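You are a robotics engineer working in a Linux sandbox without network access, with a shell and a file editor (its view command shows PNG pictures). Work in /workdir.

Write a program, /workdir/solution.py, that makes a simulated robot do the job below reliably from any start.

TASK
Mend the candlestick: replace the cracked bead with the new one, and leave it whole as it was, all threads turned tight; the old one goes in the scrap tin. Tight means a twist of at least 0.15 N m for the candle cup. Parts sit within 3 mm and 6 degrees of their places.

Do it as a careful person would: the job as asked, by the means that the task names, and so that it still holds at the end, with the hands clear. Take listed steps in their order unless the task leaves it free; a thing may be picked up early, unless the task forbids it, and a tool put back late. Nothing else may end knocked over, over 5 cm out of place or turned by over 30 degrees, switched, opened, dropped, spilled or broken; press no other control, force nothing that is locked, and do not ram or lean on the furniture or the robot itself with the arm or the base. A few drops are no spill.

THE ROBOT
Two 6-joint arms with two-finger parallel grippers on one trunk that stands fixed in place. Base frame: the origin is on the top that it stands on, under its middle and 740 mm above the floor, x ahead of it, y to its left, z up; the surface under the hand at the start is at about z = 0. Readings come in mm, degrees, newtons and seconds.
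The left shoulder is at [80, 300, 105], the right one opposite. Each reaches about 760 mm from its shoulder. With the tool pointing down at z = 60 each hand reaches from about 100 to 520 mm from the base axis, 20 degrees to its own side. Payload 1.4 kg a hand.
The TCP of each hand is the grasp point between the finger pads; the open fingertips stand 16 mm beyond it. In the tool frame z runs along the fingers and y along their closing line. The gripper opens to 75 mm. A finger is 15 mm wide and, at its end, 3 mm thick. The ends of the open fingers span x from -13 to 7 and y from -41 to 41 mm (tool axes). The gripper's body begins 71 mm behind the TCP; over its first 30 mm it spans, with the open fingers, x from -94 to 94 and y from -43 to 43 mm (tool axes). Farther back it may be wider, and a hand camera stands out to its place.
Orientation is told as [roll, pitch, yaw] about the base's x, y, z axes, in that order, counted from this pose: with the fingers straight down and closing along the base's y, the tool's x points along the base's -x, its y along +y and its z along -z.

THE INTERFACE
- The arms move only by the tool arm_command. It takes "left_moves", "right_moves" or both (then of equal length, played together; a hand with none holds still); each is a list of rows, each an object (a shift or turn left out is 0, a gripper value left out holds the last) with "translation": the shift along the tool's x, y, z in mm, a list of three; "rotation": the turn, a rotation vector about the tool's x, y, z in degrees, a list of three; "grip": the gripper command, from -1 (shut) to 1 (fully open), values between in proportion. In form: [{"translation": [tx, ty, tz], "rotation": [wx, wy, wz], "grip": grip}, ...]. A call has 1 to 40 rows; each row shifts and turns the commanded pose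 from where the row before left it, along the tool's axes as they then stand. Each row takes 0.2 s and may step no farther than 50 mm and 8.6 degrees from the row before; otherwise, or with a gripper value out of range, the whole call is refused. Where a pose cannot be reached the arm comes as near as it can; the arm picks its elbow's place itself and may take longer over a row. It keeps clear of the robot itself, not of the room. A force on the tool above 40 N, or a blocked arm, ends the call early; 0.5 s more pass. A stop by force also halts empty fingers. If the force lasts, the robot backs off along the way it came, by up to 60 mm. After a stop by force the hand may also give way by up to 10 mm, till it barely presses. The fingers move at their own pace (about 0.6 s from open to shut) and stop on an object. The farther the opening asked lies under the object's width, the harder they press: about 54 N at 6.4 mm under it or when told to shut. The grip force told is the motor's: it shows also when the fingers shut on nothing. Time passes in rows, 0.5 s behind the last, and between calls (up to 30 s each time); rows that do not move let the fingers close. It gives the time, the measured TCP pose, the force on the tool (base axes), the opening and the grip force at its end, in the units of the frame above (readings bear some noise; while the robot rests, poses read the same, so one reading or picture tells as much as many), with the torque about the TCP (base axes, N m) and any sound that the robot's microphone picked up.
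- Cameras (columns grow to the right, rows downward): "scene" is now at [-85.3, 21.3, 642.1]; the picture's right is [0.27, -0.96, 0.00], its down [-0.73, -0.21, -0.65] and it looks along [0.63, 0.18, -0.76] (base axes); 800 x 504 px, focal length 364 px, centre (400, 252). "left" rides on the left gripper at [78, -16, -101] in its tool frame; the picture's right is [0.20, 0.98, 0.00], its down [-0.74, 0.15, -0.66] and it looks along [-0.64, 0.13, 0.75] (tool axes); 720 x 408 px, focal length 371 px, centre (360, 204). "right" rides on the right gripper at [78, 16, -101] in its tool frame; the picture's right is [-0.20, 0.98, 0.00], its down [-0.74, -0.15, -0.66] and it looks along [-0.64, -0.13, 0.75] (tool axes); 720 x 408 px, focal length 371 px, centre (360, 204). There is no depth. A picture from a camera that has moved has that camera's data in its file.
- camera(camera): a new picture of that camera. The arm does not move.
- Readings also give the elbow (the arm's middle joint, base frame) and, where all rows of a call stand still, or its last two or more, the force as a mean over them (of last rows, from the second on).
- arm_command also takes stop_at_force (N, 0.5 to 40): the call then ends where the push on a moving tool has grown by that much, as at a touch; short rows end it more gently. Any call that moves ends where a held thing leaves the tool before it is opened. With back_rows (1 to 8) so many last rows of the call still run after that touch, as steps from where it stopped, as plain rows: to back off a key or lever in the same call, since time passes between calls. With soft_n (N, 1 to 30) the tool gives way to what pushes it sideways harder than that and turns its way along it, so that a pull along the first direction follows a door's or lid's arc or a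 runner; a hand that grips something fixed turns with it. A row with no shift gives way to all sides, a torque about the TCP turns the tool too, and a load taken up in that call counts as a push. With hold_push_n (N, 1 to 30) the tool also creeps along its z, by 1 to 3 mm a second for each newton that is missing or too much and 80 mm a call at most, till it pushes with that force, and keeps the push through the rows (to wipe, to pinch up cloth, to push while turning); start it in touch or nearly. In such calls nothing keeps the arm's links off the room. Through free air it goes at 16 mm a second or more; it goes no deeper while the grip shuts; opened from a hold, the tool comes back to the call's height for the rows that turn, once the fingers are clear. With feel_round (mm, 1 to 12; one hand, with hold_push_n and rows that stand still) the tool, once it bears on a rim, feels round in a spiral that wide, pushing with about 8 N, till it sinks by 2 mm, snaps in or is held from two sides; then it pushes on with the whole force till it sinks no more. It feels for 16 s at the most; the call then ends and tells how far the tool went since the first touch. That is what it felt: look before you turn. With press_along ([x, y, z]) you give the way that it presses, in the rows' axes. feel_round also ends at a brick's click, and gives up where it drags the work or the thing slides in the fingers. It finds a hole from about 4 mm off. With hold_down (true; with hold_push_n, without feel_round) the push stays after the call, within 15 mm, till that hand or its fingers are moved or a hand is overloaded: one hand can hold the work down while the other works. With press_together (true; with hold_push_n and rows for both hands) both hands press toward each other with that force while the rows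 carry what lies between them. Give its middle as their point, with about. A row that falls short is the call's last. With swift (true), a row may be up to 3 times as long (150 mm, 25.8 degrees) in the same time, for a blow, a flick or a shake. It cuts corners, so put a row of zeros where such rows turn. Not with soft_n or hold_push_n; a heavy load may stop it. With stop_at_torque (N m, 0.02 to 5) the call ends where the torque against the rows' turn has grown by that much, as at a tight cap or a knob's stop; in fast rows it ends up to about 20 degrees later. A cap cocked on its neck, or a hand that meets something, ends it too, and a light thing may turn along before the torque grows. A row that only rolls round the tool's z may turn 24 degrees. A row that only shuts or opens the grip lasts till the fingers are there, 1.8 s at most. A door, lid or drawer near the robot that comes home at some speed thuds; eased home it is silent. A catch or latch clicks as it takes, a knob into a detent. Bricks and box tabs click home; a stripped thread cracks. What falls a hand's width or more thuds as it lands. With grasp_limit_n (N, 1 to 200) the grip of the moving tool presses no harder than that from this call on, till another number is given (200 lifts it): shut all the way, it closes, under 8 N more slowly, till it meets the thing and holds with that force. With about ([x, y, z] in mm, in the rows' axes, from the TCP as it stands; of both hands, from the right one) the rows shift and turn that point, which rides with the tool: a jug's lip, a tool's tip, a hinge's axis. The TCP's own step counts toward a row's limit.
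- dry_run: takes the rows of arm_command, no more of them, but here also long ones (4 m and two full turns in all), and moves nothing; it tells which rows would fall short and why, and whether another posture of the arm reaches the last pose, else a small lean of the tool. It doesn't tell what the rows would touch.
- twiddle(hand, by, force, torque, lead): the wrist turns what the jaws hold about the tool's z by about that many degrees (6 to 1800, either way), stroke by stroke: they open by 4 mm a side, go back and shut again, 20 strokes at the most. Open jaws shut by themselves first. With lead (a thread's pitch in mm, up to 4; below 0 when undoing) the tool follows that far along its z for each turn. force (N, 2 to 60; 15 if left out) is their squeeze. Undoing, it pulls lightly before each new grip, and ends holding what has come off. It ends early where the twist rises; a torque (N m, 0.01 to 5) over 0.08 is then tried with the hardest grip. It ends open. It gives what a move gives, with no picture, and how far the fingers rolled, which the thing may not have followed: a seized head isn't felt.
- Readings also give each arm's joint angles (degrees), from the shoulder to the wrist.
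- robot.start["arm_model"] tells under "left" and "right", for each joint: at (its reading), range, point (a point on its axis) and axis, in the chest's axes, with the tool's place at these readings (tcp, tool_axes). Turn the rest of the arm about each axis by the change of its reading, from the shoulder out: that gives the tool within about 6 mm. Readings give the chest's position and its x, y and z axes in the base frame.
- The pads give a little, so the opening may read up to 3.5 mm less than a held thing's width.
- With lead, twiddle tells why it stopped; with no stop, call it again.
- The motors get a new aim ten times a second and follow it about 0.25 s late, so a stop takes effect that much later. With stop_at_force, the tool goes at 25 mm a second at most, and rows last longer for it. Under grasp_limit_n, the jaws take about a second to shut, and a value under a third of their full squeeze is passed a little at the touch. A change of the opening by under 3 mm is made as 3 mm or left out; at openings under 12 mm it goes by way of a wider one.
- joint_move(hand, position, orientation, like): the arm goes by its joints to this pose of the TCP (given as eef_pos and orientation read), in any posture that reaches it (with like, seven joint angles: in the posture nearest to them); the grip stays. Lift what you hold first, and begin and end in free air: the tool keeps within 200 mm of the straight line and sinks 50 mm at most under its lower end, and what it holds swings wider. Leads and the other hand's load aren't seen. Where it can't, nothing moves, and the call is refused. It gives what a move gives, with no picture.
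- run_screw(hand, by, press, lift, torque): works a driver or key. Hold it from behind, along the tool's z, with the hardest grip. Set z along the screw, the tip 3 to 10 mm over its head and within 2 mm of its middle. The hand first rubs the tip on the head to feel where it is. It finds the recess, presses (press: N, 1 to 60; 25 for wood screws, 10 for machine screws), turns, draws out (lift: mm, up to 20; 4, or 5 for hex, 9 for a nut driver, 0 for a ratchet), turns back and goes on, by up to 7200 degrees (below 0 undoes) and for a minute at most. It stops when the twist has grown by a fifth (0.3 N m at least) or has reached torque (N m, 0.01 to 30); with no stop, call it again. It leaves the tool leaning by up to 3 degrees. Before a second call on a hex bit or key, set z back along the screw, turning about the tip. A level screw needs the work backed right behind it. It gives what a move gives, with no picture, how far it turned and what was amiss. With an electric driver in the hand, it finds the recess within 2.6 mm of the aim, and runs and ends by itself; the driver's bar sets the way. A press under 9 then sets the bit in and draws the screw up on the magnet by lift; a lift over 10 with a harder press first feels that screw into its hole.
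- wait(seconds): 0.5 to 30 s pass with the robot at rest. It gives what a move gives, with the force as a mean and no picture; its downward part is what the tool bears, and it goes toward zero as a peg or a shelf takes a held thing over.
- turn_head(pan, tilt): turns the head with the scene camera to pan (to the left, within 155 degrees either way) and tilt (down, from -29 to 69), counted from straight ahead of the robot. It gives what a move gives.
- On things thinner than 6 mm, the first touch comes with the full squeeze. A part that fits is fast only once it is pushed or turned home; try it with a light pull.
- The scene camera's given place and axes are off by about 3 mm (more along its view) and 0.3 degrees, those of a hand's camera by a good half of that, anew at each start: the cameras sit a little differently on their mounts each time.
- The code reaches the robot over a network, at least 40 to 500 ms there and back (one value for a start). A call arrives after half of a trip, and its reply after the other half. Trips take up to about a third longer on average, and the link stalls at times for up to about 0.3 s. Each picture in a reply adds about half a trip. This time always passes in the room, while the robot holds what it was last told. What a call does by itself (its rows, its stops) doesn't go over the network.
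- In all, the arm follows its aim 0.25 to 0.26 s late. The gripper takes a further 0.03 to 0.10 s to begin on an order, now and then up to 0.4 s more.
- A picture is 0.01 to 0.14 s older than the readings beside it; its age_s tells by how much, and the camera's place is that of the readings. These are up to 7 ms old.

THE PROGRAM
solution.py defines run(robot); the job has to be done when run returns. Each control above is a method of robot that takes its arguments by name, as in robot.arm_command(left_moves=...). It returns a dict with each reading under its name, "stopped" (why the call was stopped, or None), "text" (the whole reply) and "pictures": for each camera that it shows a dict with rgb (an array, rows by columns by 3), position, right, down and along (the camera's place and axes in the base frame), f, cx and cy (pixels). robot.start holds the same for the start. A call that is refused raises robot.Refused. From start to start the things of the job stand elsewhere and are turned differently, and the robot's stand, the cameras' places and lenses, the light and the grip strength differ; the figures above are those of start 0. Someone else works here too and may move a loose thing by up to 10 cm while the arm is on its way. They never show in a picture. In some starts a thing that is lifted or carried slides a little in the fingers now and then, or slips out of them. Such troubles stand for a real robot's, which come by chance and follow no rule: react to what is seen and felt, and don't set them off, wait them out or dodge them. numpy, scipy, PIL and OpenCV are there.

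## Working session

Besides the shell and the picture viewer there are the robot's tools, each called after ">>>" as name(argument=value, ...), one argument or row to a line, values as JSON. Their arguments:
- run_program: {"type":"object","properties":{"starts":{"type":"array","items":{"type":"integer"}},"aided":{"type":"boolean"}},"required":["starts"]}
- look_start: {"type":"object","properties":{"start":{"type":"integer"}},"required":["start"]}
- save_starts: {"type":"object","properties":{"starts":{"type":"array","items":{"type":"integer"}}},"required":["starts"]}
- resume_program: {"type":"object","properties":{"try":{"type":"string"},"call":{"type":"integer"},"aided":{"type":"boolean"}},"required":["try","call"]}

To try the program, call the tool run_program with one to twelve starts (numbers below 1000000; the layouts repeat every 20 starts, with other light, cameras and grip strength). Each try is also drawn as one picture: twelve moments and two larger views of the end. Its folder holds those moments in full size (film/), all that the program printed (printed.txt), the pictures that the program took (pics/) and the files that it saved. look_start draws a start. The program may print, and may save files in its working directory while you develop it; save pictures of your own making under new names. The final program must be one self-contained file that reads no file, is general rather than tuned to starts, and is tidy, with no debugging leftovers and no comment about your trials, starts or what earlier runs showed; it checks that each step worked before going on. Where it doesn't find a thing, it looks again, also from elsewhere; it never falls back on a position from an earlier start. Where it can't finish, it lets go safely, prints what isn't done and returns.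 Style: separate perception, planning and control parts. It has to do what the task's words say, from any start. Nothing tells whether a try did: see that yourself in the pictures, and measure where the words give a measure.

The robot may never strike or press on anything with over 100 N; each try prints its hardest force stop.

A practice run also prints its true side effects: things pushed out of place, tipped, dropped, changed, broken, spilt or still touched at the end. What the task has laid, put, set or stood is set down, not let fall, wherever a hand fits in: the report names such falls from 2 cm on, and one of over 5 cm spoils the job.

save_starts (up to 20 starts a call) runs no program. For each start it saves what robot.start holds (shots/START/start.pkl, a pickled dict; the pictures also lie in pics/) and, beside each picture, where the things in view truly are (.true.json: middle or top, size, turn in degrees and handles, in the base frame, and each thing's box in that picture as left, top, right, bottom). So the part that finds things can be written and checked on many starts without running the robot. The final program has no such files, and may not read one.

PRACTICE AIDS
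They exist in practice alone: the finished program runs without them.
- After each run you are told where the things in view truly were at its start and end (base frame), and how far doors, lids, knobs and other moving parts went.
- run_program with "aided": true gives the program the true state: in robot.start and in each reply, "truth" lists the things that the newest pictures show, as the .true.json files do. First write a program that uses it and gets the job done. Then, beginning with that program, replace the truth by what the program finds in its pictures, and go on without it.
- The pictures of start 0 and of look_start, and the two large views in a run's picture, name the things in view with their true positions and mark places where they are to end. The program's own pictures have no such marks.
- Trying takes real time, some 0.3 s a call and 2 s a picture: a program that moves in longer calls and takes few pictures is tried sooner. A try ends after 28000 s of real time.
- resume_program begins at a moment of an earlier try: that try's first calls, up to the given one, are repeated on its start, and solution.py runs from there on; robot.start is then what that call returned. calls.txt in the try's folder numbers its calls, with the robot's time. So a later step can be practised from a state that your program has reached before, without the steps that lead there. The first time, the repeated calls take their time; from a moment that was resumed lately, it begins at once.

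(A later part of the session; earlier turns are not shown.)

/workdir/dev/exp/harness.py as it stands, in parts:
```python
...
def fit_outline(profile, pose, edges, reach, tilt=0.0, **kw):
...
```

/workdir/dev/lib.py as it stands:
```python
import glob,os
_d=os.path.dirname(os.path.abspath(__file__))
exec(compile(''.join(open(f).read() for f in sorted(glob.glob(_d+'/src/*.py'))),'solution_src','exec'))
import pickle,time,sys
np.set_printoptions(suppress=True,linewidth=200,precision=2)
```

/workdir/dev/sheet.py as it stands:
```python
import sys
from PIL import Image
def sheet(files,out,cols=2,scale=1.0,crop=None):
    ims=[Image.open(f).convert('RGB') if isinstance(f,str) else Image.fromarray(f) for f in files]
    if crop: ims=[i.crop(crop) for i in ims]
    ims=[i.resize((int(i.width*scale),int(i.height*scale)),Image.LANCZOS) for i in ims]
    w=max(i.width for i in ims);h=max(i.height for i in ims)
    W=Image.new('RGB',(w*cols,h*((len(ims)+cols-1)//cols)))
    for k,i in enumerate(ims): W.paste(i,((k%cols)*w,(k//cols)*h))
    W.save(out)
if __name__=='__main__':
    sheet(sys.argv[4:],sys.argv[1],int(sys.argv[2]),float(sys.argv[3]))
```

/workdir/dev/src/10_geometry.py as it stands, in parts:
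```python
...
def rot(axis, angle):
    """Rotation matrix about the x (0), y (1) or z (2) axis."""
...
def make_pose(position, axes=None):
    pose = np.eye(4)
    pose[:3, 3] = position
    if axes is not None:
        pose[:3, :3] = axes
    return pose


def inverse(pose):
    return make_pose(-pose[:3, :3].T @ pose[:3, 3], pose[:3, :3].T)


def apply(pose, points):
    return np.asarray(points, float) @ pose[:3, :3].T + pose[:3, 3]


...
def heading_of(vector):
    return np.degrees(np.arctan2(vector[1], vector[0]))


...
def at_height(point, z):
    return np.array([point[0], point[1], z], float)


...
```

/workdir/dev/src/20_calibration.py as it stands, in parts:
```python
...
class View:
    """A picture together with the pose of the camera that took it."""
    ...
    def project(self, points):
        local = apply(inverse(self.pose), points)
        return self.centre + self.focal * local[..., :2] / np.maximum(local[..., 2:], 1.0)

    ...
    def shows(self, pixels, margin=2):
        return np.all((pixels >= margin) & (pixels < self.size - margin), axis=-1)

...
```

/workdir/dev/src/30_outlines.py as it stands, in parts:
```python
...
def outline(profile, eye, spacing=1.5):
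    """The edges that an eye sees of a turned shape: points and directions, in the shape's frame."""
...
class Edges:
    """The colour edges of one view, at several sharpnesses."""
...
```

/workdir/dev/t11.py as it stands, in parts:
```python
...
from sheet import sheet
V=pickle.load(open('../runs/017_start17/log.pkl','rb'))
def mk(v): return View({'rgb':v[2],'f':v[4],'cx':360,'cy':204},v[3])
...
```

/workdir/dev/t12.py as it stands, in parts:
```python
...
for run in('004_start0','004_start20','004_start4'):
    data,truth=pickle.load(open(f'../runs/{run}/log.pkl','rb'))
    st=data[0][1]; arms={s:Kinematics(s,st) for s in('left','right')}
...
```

```bash
cd /workdir; cat runs/026_start0/printed.txt | cut -c1-200 | head -120; cat dev/t15.py; cat dev/t8.py | head -30
```

```text
[0 0s] mend
[0 0s] calibrate
   {'left': array([  0.3,  -0.4,   0.2,  -3.1,   0.8,  -4.4, -14.7,  -3.7,   3.6,   0.5,  -0.5,  -0.4,  -0.1,   0. ,  -0.2]), 'right': array([ 1. , -0. ,  0.1,  0.1,  2.8, -0.6, -4.1,  5. ,  1. ,  0.2
[48 72s] survey
[48 72s] _search_stick
[50 72s] _search_new_bead
   fit locate_stick #[25, 26] 0.30 at [304.8 152.3   0.8] d [-1.7  0.3  0.8] tilt 0.0 | candlestick foot err [-5.2  2.3  0.8] t0 y-117.0
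[56 103s] unscrew_cup
[56 103s] _hold_foot 
   fit _check_hold #[28] 0.39 at [304.7 152.5 163.6] d [-0.   1.3 -1.8] tilt 0.0 | candle cup err [-5.2  1.5 -1.7] t0 y34.0
[135 302s] park left
   fit _check_hold #[29] 0.49 at [394.7 271.7  27.8] d [ 0.   1.2 -1.8] tilt 0.0 | candle cup err [-5.2  0.7 -1.4] t0 y10.0
[143 315s] take_from_rod left
   fit locate_stick #[30, 31] 0.36 at [305.1 153.9   0. ] d [0.3 1.6 0. ] tilt 0.0 | candlestick foot err [-4.9  2.9  0. ] t0 y-115.0
   fit _grasp #[32] 0.49 at [304.3 153.9 146. ] d [-0.9  0.  -2. ] tilt 0.0 | drip pan err [-5.7  2.9 -2.2] t0 y-115.0
   fit _check_hold #[33] 0.52 at [306.5 153.6 146.1] d [-0.1  1.  -2.8] tilt 0.7 | drip pan err [-4.5  1.5 -2.2] t0 y-115.0
[154 332s] park left
   fit _check_hold #[34] 0.62 at [279.1 479.4  27.9] d [-0.1  0.8 -2.3] tilt 0.7 | drip pan err [-5.8 -0.5 -0.4] t1 y-45.0
[161 345s] take_from_rod left
   fit locate_stick #[35, 36] 0.40 at [304.4 154.2   0.9] d [-0.8  0.3  0.9] tilt 0.0 | candlestick foot err [-5.6  3.2  0.9] t0 y-115.0
   fit _grasp #[37] 0.52 at [303.  153.5 126.9] d [-1.4 -0.8 -2. ] tilt 0.0 | jasper bead err [-7.   2.5 -1.1] t0 y-115.0
   fit _check_hold #[38] 0.53 at [305.  154.2 126.6] d [-1.8  0.7 -4. ] tilt 10.0 | jasper bead err [-4.6  2.4 -1.6] t1 y-114.0
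[172 366s] park left
   fit _check_hold #[39] 0.68 at [406.   -1.3  27.9] d [-1.4 -0.3 -3.9] tilt 8.0 | jasper bead err [-6.   1.7 -2.2] t3 y-122.0
[179 377s] take_from_rod left
   fit locate_stick #[40, 41] 0.43 at [304.7 154.2   0.8] d [0.3 0.  0.8] tilt 0.0 | candlestick foot err [-5.3  3.2  0.8] t0 y-115.0
   fit _grasp #[42] 0.20 at [306.3 152.8 114.8] d [ 1.6 -1.4 -2. ] tilt 0.0 | silver collar err [-3.7  1.8 -1.2] t0 y-115.0
   fit _check_hold #[43] 0.32 at [305.2 152.9 113.7] d [-1.3 -0.3 -4.7] tilt 11.3 | silver collar err [-4.9  0.4 -2.4] t0 y-115.0
[190 398s] park left
   fit _check_hold #[44] 0.42 at [204.9 542.5  25.8] d [-1.5  1.2 -1.7] tilt 11.3 | silver collar err [-5.5  0.6  2.6] t2 y-25.0
[196 410s] take_from_rod left
   fit locate_stick #[45, 46] 0.45 at [304.8 154.1   1.1] d [ 0.2 -0.2  1.1] tilt 0.0 | candlestick foot err [-5.2  3.1  1.1] t0 y-115.0
   fit _grasp #[47] 0.47 at [303.1 153.9  75.1] d [-1.8 -0.1 -2. ] tilt 0.0 | silver baluster err [-6.9  2.9 -0.9] t0 y-115.0
   fit _check_hold #[48] 0.48 at [307.1 153.8  74.3] d [ 0.2  0.5 -4. ] tilt -0.7 | silver baluster err [-4.2  2.  -1.7] t1 y-115.0
[208 434s] park left
   fit _check_hold #[49] 0.49 at [398.8 418.1  26.6] d [-0.1  0.7 -3.5] tilt -0.0 | silver baluster err [-5.   0.1 -1.4] t1 y-65.0
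[215 447s] take_from_rod left
   fit locate_stick #[50, 51] 0.47 at [304.4 154.5   1.9] d [-0.5  0.5  1.9] tilt 0.0 | candlestick foot err [-5.6  2.5  1.9] t0 y-115.0
   fit _grasp #[52] 0.20 at [302.4 156.   63.9] d [-2.   1.5 -2. ] tilt 0.0 | silver collar err [-7.6  4.  -0.1] t0 y-115.0
   fit _check_hold #[53] 0.36 at [304.6 152.3  61.7] d [-1.2 -1.2 -5.4] tilt 11.3 | silver collar err [-5.3  0.  -2.5] t0 y-118.0
[226 469s] park left
   fit _check_hold #[54] 0.26 at [303.6 561.9  27.9] d [-1.3  1.5 -2.4] tilt 12.7 | silver collar err [-5.5 -0.1  1.8] t1 y-55.0
[233 485s] take_from_rod right
   fit locate_stick #[55, 56] 0.44 at [305.1 154.5   0.5] d [0.8 0.  0.5] tilt 0.0 | candlestick foot err [-5.9  1.5  0.5] t0 y-116.0
   fit _grasp #[57] 0.51 at [305.8 156.5  34.5] d [ 0.6  2.  -2. ] tilt 0.0 | cracked bead err [-5.2  3.5 -1.5] t0 y-115.0
   fit _check_hold #[58] 0.57 at [304.4 153.6  33.1] d [-1.1 -0.3 -3.3] tilt 4.7 | cracked bead err [-6.1  1.7 -2.9] t0 y-115.0
[246 513s] put_in_tin right
[254 530s] take_from_table left new bead
   fit locate_part #[60, 61] 0.37 at [321.6 351.5   5.4] d [-4.1 -1.2 -0.6] tilt 0.0 | new bead err [-6.4  1.5 -2.6] t0 y-95.0
   fit _grasp #[62] 0.40 at [323.6 349.9   4.8] d [ 2.  -1.6 -0.6] tilt 0.0 | new bead err [-4.4 -0.1 -3.2] t0 y-95.0
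   fit _check_hold #[63] 0.25 at [326.3 351.8  10. ] d [4.2 0.8 3.3] tilt -16.0 | new bead err [-5.6  1.1  1.4] t0 y-95.0
[266 547s] thread_on left
   fit locate_stick #[64, 65] 0.50 at [304.2 153.9   1.2] d [-0.9 -0.6  1.2] tilt 0.0 | candlestick foot err [-5.8  2.9  1.2] t0 y-116.0
   fit _check_hold #[66] 0.35 at [307.3 154.  194.6] d [3.2 1.5 3.2] tilt -12.0 | new bead err [-3.3  1.7  0.4] t1 y-122.0
[276 562s] _feel_for_hole left 
   passes 0 [-1.8  2.3 -3.9]
[280 574s] take_from_table left lower collar
   fit locate_part #[67, 68] 0.46 at [310.1 570.2   0. ] d [4.5 6.9 0. ] tilt 0.0 | silver collar err [-3.9  1.2  0. ] t0 y-55.0
   fit _grasp #[69] 0.60 at [308.4 568.2   0.4] d [-1.6 -2.   0.4] tilt 0.0 | silver collar err [-5.6 -0.8  0.4] t0 y-55.0
   fit _check_hold #[70] 0.52 at [310.6 572.6   0.2] d [ 0.2  1.3 -1. ] tilt 2.0 | silver collar err [-3.3  2.7  0.2] t0 y-54.0
[293 594s] thread_on left
   fit locate_stick #[71, 72] 0.47 at [304.1 154.4   0.9] d [-0.2  0.5  0.9] tilt 0.0 | candlestick foot err [-5.9  3.4  0.9] t0 y-116.0
   fit _check_hold #[73] 0.41 at [303.7 155.4 189.6] d [-0.7  1.3 -1.3] tilt 6.0 | silver collar err [-0.7  1.2 -2.4] t1 y-103.0
[301 607s] _feel_for_hole left 
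   passes 15 [ 3.2 -4.  -3.9]
[320 639s] take_from_table left baluster
   fit locate_part #[74, 75] 0.47 at [405.4 420.3  -1.1] d [ 5.   3.1 -1.1] tilt 0.0 | silver baluster err [-4.6  0.3 -1.1] t0 y-65.0
   fit _grasp #[76] 0.53 at [407.4 421.3  -2.7] d [ 2.   1.  -1.6] tilt 0.0 | silver baluster err [-2.6  1.3 -2.7] t0 y-65.0
   fit _check_hold #[77] 0.50 at [407.2 422.   -1.8] d [ 0.7  1.3 -0.5] tilt -2.0 | silver baluster err [-3.5  1.8 -1.8] t0 y-65.0
[333 659s] thread_on left
   fit locate_stick #[78, 79] 0.48 at [303.6 154.4   2. ] d [-0.5  0.   2. ] tilt 0.0 | candlestick foot err [-6.4  3.4  2. ] t0 y-116.0
   fit _check_hold #[80] 0.64 at [303.5 156.5 190.1] d [ 0.2  1.  -0.3] tilt -0.7 | silver baluster err [-1.5  0.6 -2.9] t1 y-115.0
[343 674s] _feel_for_hole left 
   passes 0 [-2.7  1.6 -4.1]
[347 684s] take_from_table left upper collar
   fit locate_part #[81, 82] 0.42 at [209.8 552.6   1.4] d [3.  8.3 1.4] tilt 0.0 | silver collar err [-5.2  0.6  1.4] t0 y-25.0
   fit _grasp #[83] 0.64 at [209.3 550.6   0.8] d [-0.5 -2.  -0.6] tilt 0.0 | silver collar err [-5.7 -1.4  0.8] t0 y-25.0
   fit _check_hold #[84] 0.46 at [209.8 552.7   1.1] d [0.3 0.5 0.8] tilt -2.7 | silver collar err [-4.3 -0.5  1.1] t0 y-24.0
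[358 702s] thread_on left
   fit locate_stick #[85, 86] 0.47 at [303.9 154.7   0.8] d [0.3 0.3 0.8] tilt 0.0 | candlestick foot err [-6.1  3.7  0.8] t0 y-116.0
   fit _check_hold #[87] 0.39 at [302.  155.5 191.6] d [-1.8 -1.3  1.1] tilt 16.0 | silver collar err [-4.5 -0.4 -1.6] t1 y-114.0
[366 717s] _feel_for_hole left 
   passes 0 [-3.   2.6 -3.5]
[370 725s] take_from_table left red bead
   fit locate_part #[88, 89] 0.62 at [409.4  -2.9  -1.7] d [ 2.2 -1.1 -1.7] tilt 0.0 | jasper bead err [-5.6  3.1 -1.7] t0 y-122.0
   fit _grasp #[90] 0.65 at [411.4  -4.1  -3.3] d [ 2.  -1.2 -1.6] tilt 0.0 | jasper bead err [-3.6  1.9 -3.3] t0 y-122.0
   fit _check_hold #[91] 0.53 at [408.   -1.5  -1.7] d [-1.7  0.8  1. ] tilt 11.3 | jasper bead err [-6.2  1.6 -1.9] t2 y-123.0
[390 756s] thread_on left
   fit locate_stick #[92, 93] 0.45 at [304.4 154.4   0.6] d [ 0.5 -0.3  0.6] tilt 0.0 | candlestick foot err [-5.6  3.4  0.6] t0 y-116.0
   fit _check_hold #[94] 0.65 at [302.7 155.7 193.4] d [-2.   1.2  1. ] tilt 12.7 | jasper bead err [-3.4  1.6 -1.8] t2 y-128.0
[398 769s] _feel_for_hole left 
   passes 0 [-2.   2.9 -3.4]
[402 776s] take_from_table left drip pan
   fit locate_part #[95, 96] 0.63 at [285.5 485.3  -0.2] d [ 4.1  5.9 -0.2] tilt 0.0 | drip pan err [-4.5  0.3 -0.4] t0 y-45.0
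   fit _grasp #[97] 0.73 at [286.  485.9  -1.2] d [ 0.5  0.6 -1. ] tilt 0.0 | drip pan err [-4.   0.9 -1.4] t0 y-45.0
   fit _check_hold #[98] 0.66 at [284.  486.2   0.1] d [0.1 0.8 0.7] tilt -0.7 | drip pan err [-5.1 -0.9 -0.1] t0 y-44.0
[414 794s] thread_on left
   fit locate_stick #[99, 100] 0.43 at [304.5 154.1   0.6] d [ 0.2 -0.3  0.6] tilt 0.0 | candlestick foot err [-5.5  3.1  0.6] t0 y-116.0
   fit _check_hold #[101] 0.30 at [302.8 155.6 186.2] d [-1.1 -0.8 -3.7] tilt 10.0 | drip pan err [-4.2 -0.  -6.2] t1 y-115.0
[424 811s] _feel_for_hole left 
   passes 0 [-2.3  1.7 -3.4]
[428 817s] take_from_table left candle cup
   fit locate_part #[102, 103] 0.56 at [396.4 271.9  -1.7] d [ 2.7  1.1 -1.7] tilt 0.0 | candle cup err [-6.6  0.9 -2. ] t0 y10.0
   fit _grasp #[104] 0.52 at [396.9 272.   -1.8] d [ 0.5  0.1 -0.1] tilt 0.0 | candle cup err [-6.1  1.  -2.1] t0 y10.0
   fit _check_hold #[105] 0.48 at [396.8 273.3  -1.9] d [0.  0.5 0.5] tilt 0.0 | candle cup err [-6.2  2.2 -2.1] t1 y10.0
[441 840s] thread_on left
   fit locate_stick #[106, 107] 0.39 at [304.8 154.2  -0.5] d [ 0.3  0.2 -0.5] tilt 0.0 | candlestick foot err [-5.2  3.2 -0.5] t0 y-116.0
   fit _check_hold #[108] 0.51 at [303.5 154.1 190.6] d [-0.  -0.2  0.2] tilt 0.0 | candle cup err [-4.3  1.  -1.7] t1 y-16.0
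[451 855s] _feel_for_hole left 
   passes 1 [ 1.8 -1.5 -6.5]
[456 862s] tighten_cup
   fit locate_stick #[109, 110] 0.32 at [305.1 154.1   0. ] d [ 0.3 -0.2  0. ] tilt 0.0 | candlestick foot err [-4.9  3.1  0. ] t0 y-116.0
[460 867s] _hold_foot 
20 0.05; 40 0.02; 60 0.06; 80 0.07; 100 0.07; 120 0.02; 140 0.02; 160 0.09; 180 0.05; 200 0.01; 220 0.11; 240 0.06; 260 0.02; 280 0.07; 300 0.05; 320 0.03; 340 0.09; 360 0.08; 380 0.03; 400 0.04; 420 
END 620 1155.7 112
from t8 import *
from sheet import sheet
class R: pass
def world(s):
    d=LAY[s]; r=R(); r.start=pickle.load(open(f'../shots/{s}/start.pkl','rb')); t=d['candlestick leaflet']
    lf=make_pose(t['centre'],rot(2,t['yaw']+90)@rot(1,30)@np.array([[0,0,1],[-1,0,0],[0,-1,0.]]))
    L,Rr=Arm(r,'left'),Arm(r,'right'); T=Tabletop(); T.bare[:]=(T.points[...,1]<(535 if s==9 else 605))&(T.points[...,0]<640)&(T.points[...,0]>-50)
    g=lambda n,z=0: at_height(d[n]['centre'],z)
    lay=Layout(lf,T,[OLD_BEAD,*ABOVE_BEAD,CUP],{NEW_BEAD:g('black bead pad',8)},g('candlestick foot'),g('scrap tin'),g('black bead pad'))
    PL,PR=Planner(L,Rr,lay),Planner(Rr,L,lay)
    for p in(PL,PR): put(p.arm,p.high_pose(35))
    return lay,PL,PR
def put(arm,P):
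    P=arm.model.chain(arm.model.motors_for(P))[0]
    arm.reply={**arm.reply,arm.side+'_eef_pos':P[:3,3],arm.side+'_orientation':Rotation.from_matrix(P[:3,:3]@FINGERS_DOWN).as_euler('xyz',degrees=True)}; arm._start_afresh()
if __name__=='__main__':
  ims=[]
  for s in range(20):
    lay,PL,PR=world(s); o=[]; t0=time.time()
    def off(P,place,h): return None if h is None else round(h-P.bearing(place))
    def stickh(P,part):
        g=upright_grip(part); z=stack_height(lay.threaded[:-1])
        f=lambda h:[carrying(g,lay.stick+z*UP,h),backed_off(carrying(g,lay.stick+z*UP,h),50,10),carrying(g,lay.stick+190*UP,h)]
        return off(P,lay.stick,P.best_heading(lay.stick,f,2*part.radius+22,['stack']))
    looks=[len(P.look_poses(lay.stick+90*UP,270)) for P in(PL,PR)]
    for part in [CUP,*ABOVE_BEAD[::-1]]:
        h=stickh(PL,part); sp=PL.parking_spot(part); lay.threaded.pop()
        if sp is not None: lay.loose[part]=sp
        o.append((h,None if sp is None else len(PL.look_poses(sp+10*UP,220))))
    g=upright_grip(NEW_BEAD); p=lay.loose[NEW_BEAD]
    hb=PL.best_heading(p,lambda h:[carrying(g,p,h),backed_off(carrying(g,p,h),30,45)],58,['table',NEW_BEAD])
    print(s,looks,o,'old',stickh(PL,OLD_BEAD),stickh(PR,OLD_BEAD),'new',off(PL,p,hb),len(PL.look_poses(p+10*UP,220)),len(PL.overview_poses()),round(time.time()-t0,1))
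    im=np.full((260,380,3),255,np.uint8); px=lambda p:(int((650-p[1])/2.5),int((600-p[0])/2.5))
    for x,y,r,t in lay.posts(['table']): cv2.circle(im,px((x,y)),int(r/2.5),(0,0,0),1)
    cv2.line(im,*[px(apply(lay.leaflet,[x,150,0])) for x in(-210,210)],(255,0,0),2)
    for k,p in enumerate(list(lay.loose.values())[1:]): cv2.putText(im,str(k),px(p+[-10,10,0]),0,.4,(0,0,255))
    cv2.putText(im,str(s),(3,15),0,.5,(0,0,0)); cv2.rectangle(im,(0,0),(379,259),(0,0,0)); ims.append(im)
  sheet(ims,'/tmp/a.png',4)
from lib import *
import json,glob
LAY=[]
for s in range(20):
    d={}
    for f in glob.glob(f'../shots/{s}/pics/*.true.json'):
        j=json.load(open(f)); j=j if isinstance(j,list) else j.get('things',j)
        for t in j:
            if 'centre' in t: d[t['name']]=t
    LAY.append(d)
if __name__=='__main__':
  st=pickle.load(open('../shots/17/start.pkl','rb')); K=Kinematics('right',st); print(K.limits)
  for s,d in enumerate(LAY):
    if 'candlestick foot' not in d: print(s,d.keys()); continue
    c=at_height(d['candlestick foot']['centre'],0); b=heading_of(c-K.base); o=[]
    for roll in(90,-90):
      for dh in(-20,0,20,40):
        R=leaning(b+dh,55)@rot(2,roll); tip=c-ahead(b+dh)*24+[0,0,18]
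        o.append(round(K.slack(make_pose(tip-R@[0,0,16],R))))
    print(s,c,round(b),o,[ (d[n]['centre'][:2],d[n]['yaw']) for n in('scrap tin','black bead pad','candlestick leaflet') if n in d])
```

View /workdir/runs/026_start1/film.png

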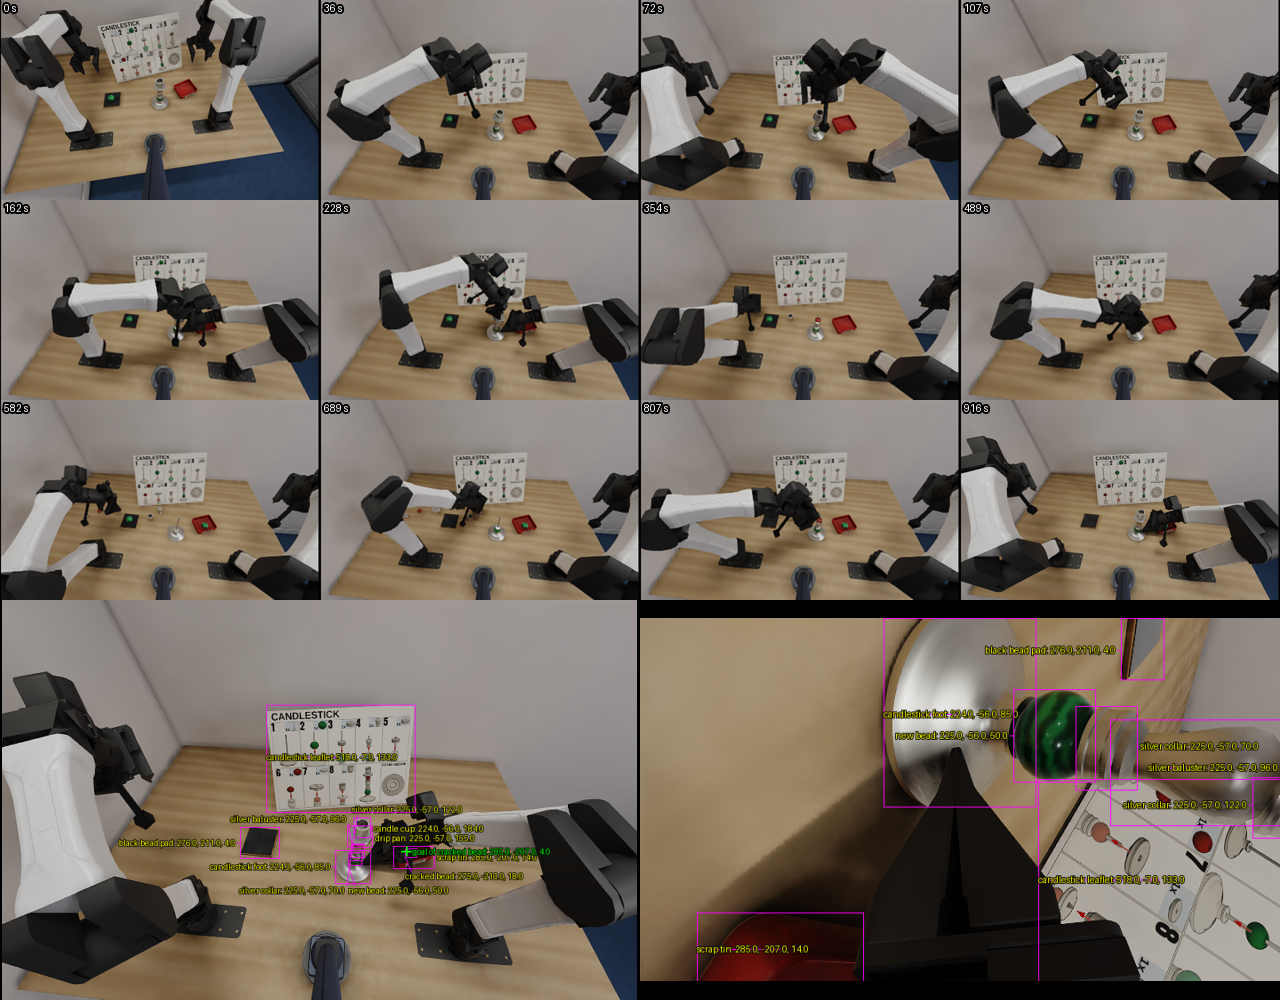

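```bash
cd /workdir/dev; ls ../runs/026_start0/pics | head -8; ls ../runs/026_start0/pics | wc -l; cat sheet.py; cat t11.py | head -30; cat > rec.py <<'E'
from lib import *
from sheet import sheet
from PIL import Image
def load(run):
    d=f'../runs/{run}'; REC=pickle.load(open(d+'/log.pkl','rb'))
    files=sorted([f for f in glob.glob(d+'/pics/*.png') if not os.path.basename(f).startswith('000_')],key=lambda f:int(os.path.basename(f).split('_')[0]))
    return REC,files
def edges_of(files,v):
    n,pose,f,c,mask,truth=v; rgb=np.array(Image.open(files[n-1]).convert('RGB'))
    view=View(dict(rgb=rgb,f=f,cx=c[0]+.5,cy=c[1]+.5),pose); view.truth=truth; view.n=n
    return Edges(view,np.unpackbits(mask)[:rgb.shape[0]*rgb.shape[1]].reshape(rgb.shape[:2])>0)
def overlay(e,shapes,crop=None,zoom=1):
    im=e.view.rgb.copy(); im[e.hidden]=(im[e.hidden]*0.8+[0,0,40]).astype(np.uint8)
    im=cv2.resize(im,None,fx=zoom,fy=zoom,interpolation=cv2.INTER_CUBIC)
    for prof,P,col in shapes:
        pts,_=outline(prof,apply(inverse(P),e.view.origin),2.0)
        for p in (e.view.project(apply(P,pts))+.5)*zoom-.5:
            if np.abs(p).max()<5000: cv2.circle(im,tuple(int(round(x)) for x in p),0 if zoom<2 else 1,col,-1)
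    if crop:
        c,w,h=crop; x,y=(e.view.project(c)*zoom).astype(int); im=cv2.copyMakeBorder(im,999,999,999,999,cv2.BORDER_CONSTANT)[y+999-h*zoom//2:y+999+h*zoom//2,x+999-w*zoom//2:x+999+w*zoom//2].copy()
    cv2.putText(im,str(e.view.n),(3,14),0,.5,(255,255,0)); return im
E
cat > t16.py <<'E'
from rec import *
ims=[]
for run in ['026_start0','026_start1','025_start17']:
    REC,files=load(run); stick=None; k=6
    for f in REC['fits']:
        if f['who']=='locate_stick': stick=f['pose'][:3,3]; prof=f['profile']
        if f['who']=='_grasp' and f['guess'][2,3]>30:
            e=edges_of(files,f['views'][0]); G=make_pose(at_height(stick,0),rot(2,heading_of(stick-e.view.origin)-90))
            t=time.time(); P,sc=fit_outline(prof,G,[e],(10,10,6)); t=time.time()-t
            pts,_=outline(prof,apply(inverse(P),e.view.origin),1.2); px=e.view.project(apply(P,pts)); vis=e.view.shows(px); vis[vis]&=~e.hidden[px[vis,1].astype(int),px[vis,0].astype(int)]
            print(run,e.view.n,round(sc,2),round(sc/vis.mean(),2),(inverse(G)@P)[:3,3],round(t,2))
            if run=='026_start0': ims.append(overlay(e,[(prof,P,(255,0,255))]))
sheet(ims,'/tmp/a.png',2)
E
python t16.py
```

```text
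000_left.json
000_left.png
000_right.json
000_right.png
000_scene.json
000_scene.png
007_scene.json
007_scene.png
230
import sys
from PIL import Image
def sheet(files,out,cols=2,scale=1.0,crop=None):
    ims=[Image.open(f).convert('RGB') if isinstance(f,str) else Image.fromarray(f) for f in files]
    if crop: ims=[i.crop(crop) for i in ims]
    ims=[i.resize((int(i.width*scale),int(i.height*scale)),Image.LANCZOS) for i in ims]
    w=max(i.width for i in ims);h=max(i.height for i in ims)
    W=Image.new('RGB',(w*cols,h*((len(ims)+cols-1)//cols)))
    for k,i in enumerate(ims): W.paste(i,((k%cols)*w,(k//cols)*h))
    W.save(out)
if __name__=='__main__':
    sheet(sys.argv[4:],sys.argv[1],int(sys.argv[2]),float(sys.argv[3]))
from lib import *
from sheet import sheet
V=pickle.load(open('../runs/017_start17/log.pkl','rb'))
def mk(v): return View({'rgb':v[2],'f':v[4],'cx':360,'cy':204},v[3])
def draw(view,prof,pose,k=4,half=None,col=(0,255,255),im=None):
    p,d=outline(prof,apply(inverse(pose),view.origin),1.5); px=view.project(apply(pose,p))
    c=(px.min(0)+px.max(0))/2; half=half or int((px.max(0)-px.min(0)).max()/2+12); k=200/half
    M=np.array([[-k,0,200+k*c[0]],[0,-k,200+k*c[1]]])
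    im=cv2.warpAffine(view.rgb,M,(400,400),flags=cv2.INTER_CUBIC)
    im=np.uint8(255*(im/255.)**.75)
    for u in px@M[:,:2].T+M[:,2]: cv2.circle(im,tuple(np.int32(u*16)),12,col,-1,cv2.LINE_AA,4)
    return im
def fit(edges,prof,pose,reach=6):
    pose=pose.copy()
    for blur,step,n in((2.5,1.,reach),(1.4,.5,3),(.8,.2,3)):
        g=np.array(list(itertools.product(range(-n,n+1),range(-n,n+1),range(-min(n,3),min(n,3)+1))))*step
        M=np.tile(np.eye(4),(len(g),1,1)); M[:,:3,3]=g; S=0;N=0
        for e in edges:
            p,d=outline(prof,apply(inverse(pose),e.view.origin)); s=e.support(apply(pose,p),d@pose[:3,:3].T,M,blur); S=S+s.sum(1); N+=len(p)
        pose=M[S.argmax()]@pose
    return pose,S.max()/N
if __name__=='__main__':
  ims=[]
  for name,part,idx in(('candle cup',CUP,(3,9,10,17,37)),('drip pan',DRIP_PAN,(10,16,17,24)),('jasper bead',RED_BEAD,(17,23,24)),('silver collar',UPPER_COLLAR,(24,30,31)),('silver baluster',BALUSTER,(31,))):
    t=min([t for t in V[idx[0]][6] if t['name']==name],key=lambda t:t['centre'][2])
    E=[Edges(mk(V[i])) for i in idx]; t0=time.time()
    P,s=fit(E,part.profile,make_pose(at_height(t['centre'],0))); print(name,t['centre'],P[:3,3],s,time.time()-t0)
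    ims+=[draw(e.view,part.profile,P) for e in E]
  sheet(ims,'/tmp/a.png',4)
026_start0 32 0.25 0.54 [ 0.83  4.79 -3.65] 0.44
026_start0 37 0.25 0.5 [ 1.15  2.6  -2.29] 0.31
026_start0 42 0.27 0.53 [ 0.62  4.17 -3.33] 0.29
026_start0 47 0.36 0.59 [ 1.15  5.94 -3.44] 0.26
026_start0 52 0.4 0.52 [ 0.52  4.69 -2.71] 0.26
026_start0 57 0.56 0.58 [ 0.    5.83 -1.98] 0.29
026_start1 32 0.25 0.5 [-0.21  1.77 -0.42] 0.36
026_start1 37 0.28 0.53 [0.   0.94 0.83] 0.31
026_start1 42 0.27 0.51 [-0.73  4.48 -1.56] 0.3
026_start1 47 0.37 0.52 [ 0.42  4.06 -0.42] 0.28
026_start1 52 0.43 0.54 [ 0.31  5.1  -0.94] 0.26
026_start1 57 0.54 0.57 [ 0.42  5.31 -0.31] 0.3
025_start17 32 0.23 0.45 [-0.42  3.23 -1.46] 0.34
025_start17 37 0.24 0.45 [-0.1   2.29 -1.56] 0.3
025_start17 42 0.23 0.44 [-0.21  5.73 -2.81] 0.3
025_start17 47 0.34 0.47 [ 0.1   5.31 -1.88] 0.27
025_start17 52 0.42 0.53 [ 0.1   5.   -1.98] 0.26
025_start17 57 0.54 0.55 [ 0.42  6.04 -0.21] 0.3
```

View /tmp/a.png

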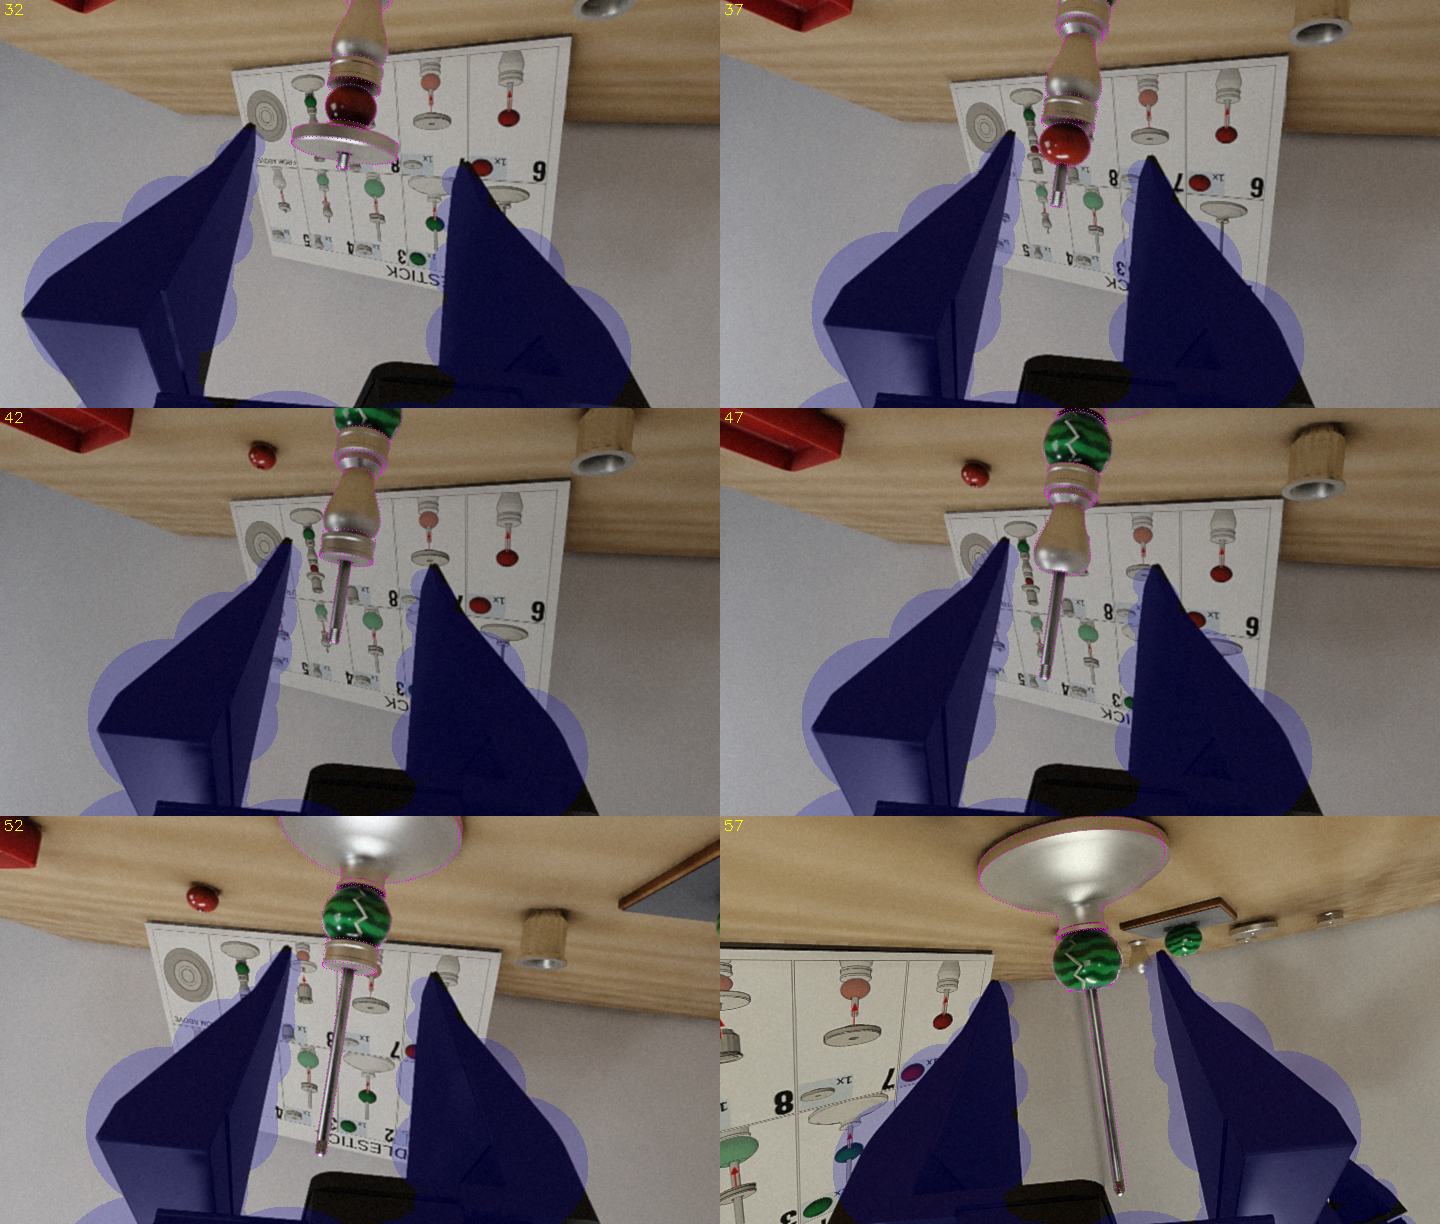

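```bash
cd /workdir/dev; cat > t17.py <<'E'
from rec import *
ims=[]
REC,files=load('026_start0')
for f in REC['fits']:
    if f['who']=='_check_hold' and f['guess'][2,3]>170:
        e=edges_of(files,f['views'][0]); G=f['guess']; prof=f['profile']
        P,sc=fit_outline(prof,G,[e],(6,2,6)); print(e.view.n,round(sc,2),(inverse(G)@P)[:3,3])
        a=overlay(e,[],(apply(P,[0,0,2]),190,150),2); b=overlay(e,[(prof,P,(255,0,255))],(apply(P,[0,0,2]),190,150),2)
        ims+=[a[::-1,::-1].copy(),b[::-1,::-1].copy()]
sheet(ims,'/tmp/a.png',4)
E
python t17.py
```

```text
66 0.49 [6.   2.   0.38]
73 0.42 [ 4.25  1.25 -2.  ]
80 0.64 [ 2.88  1.38 -1.62]
87 0.4 [ 6.    1.5  -0.25]
94 0.68 [ 5.62  1.5  -0.13]
101 0.59 [1.88 0.88 0.12]
108 0.52 [ 1.37 -0.12 -0.12]
```

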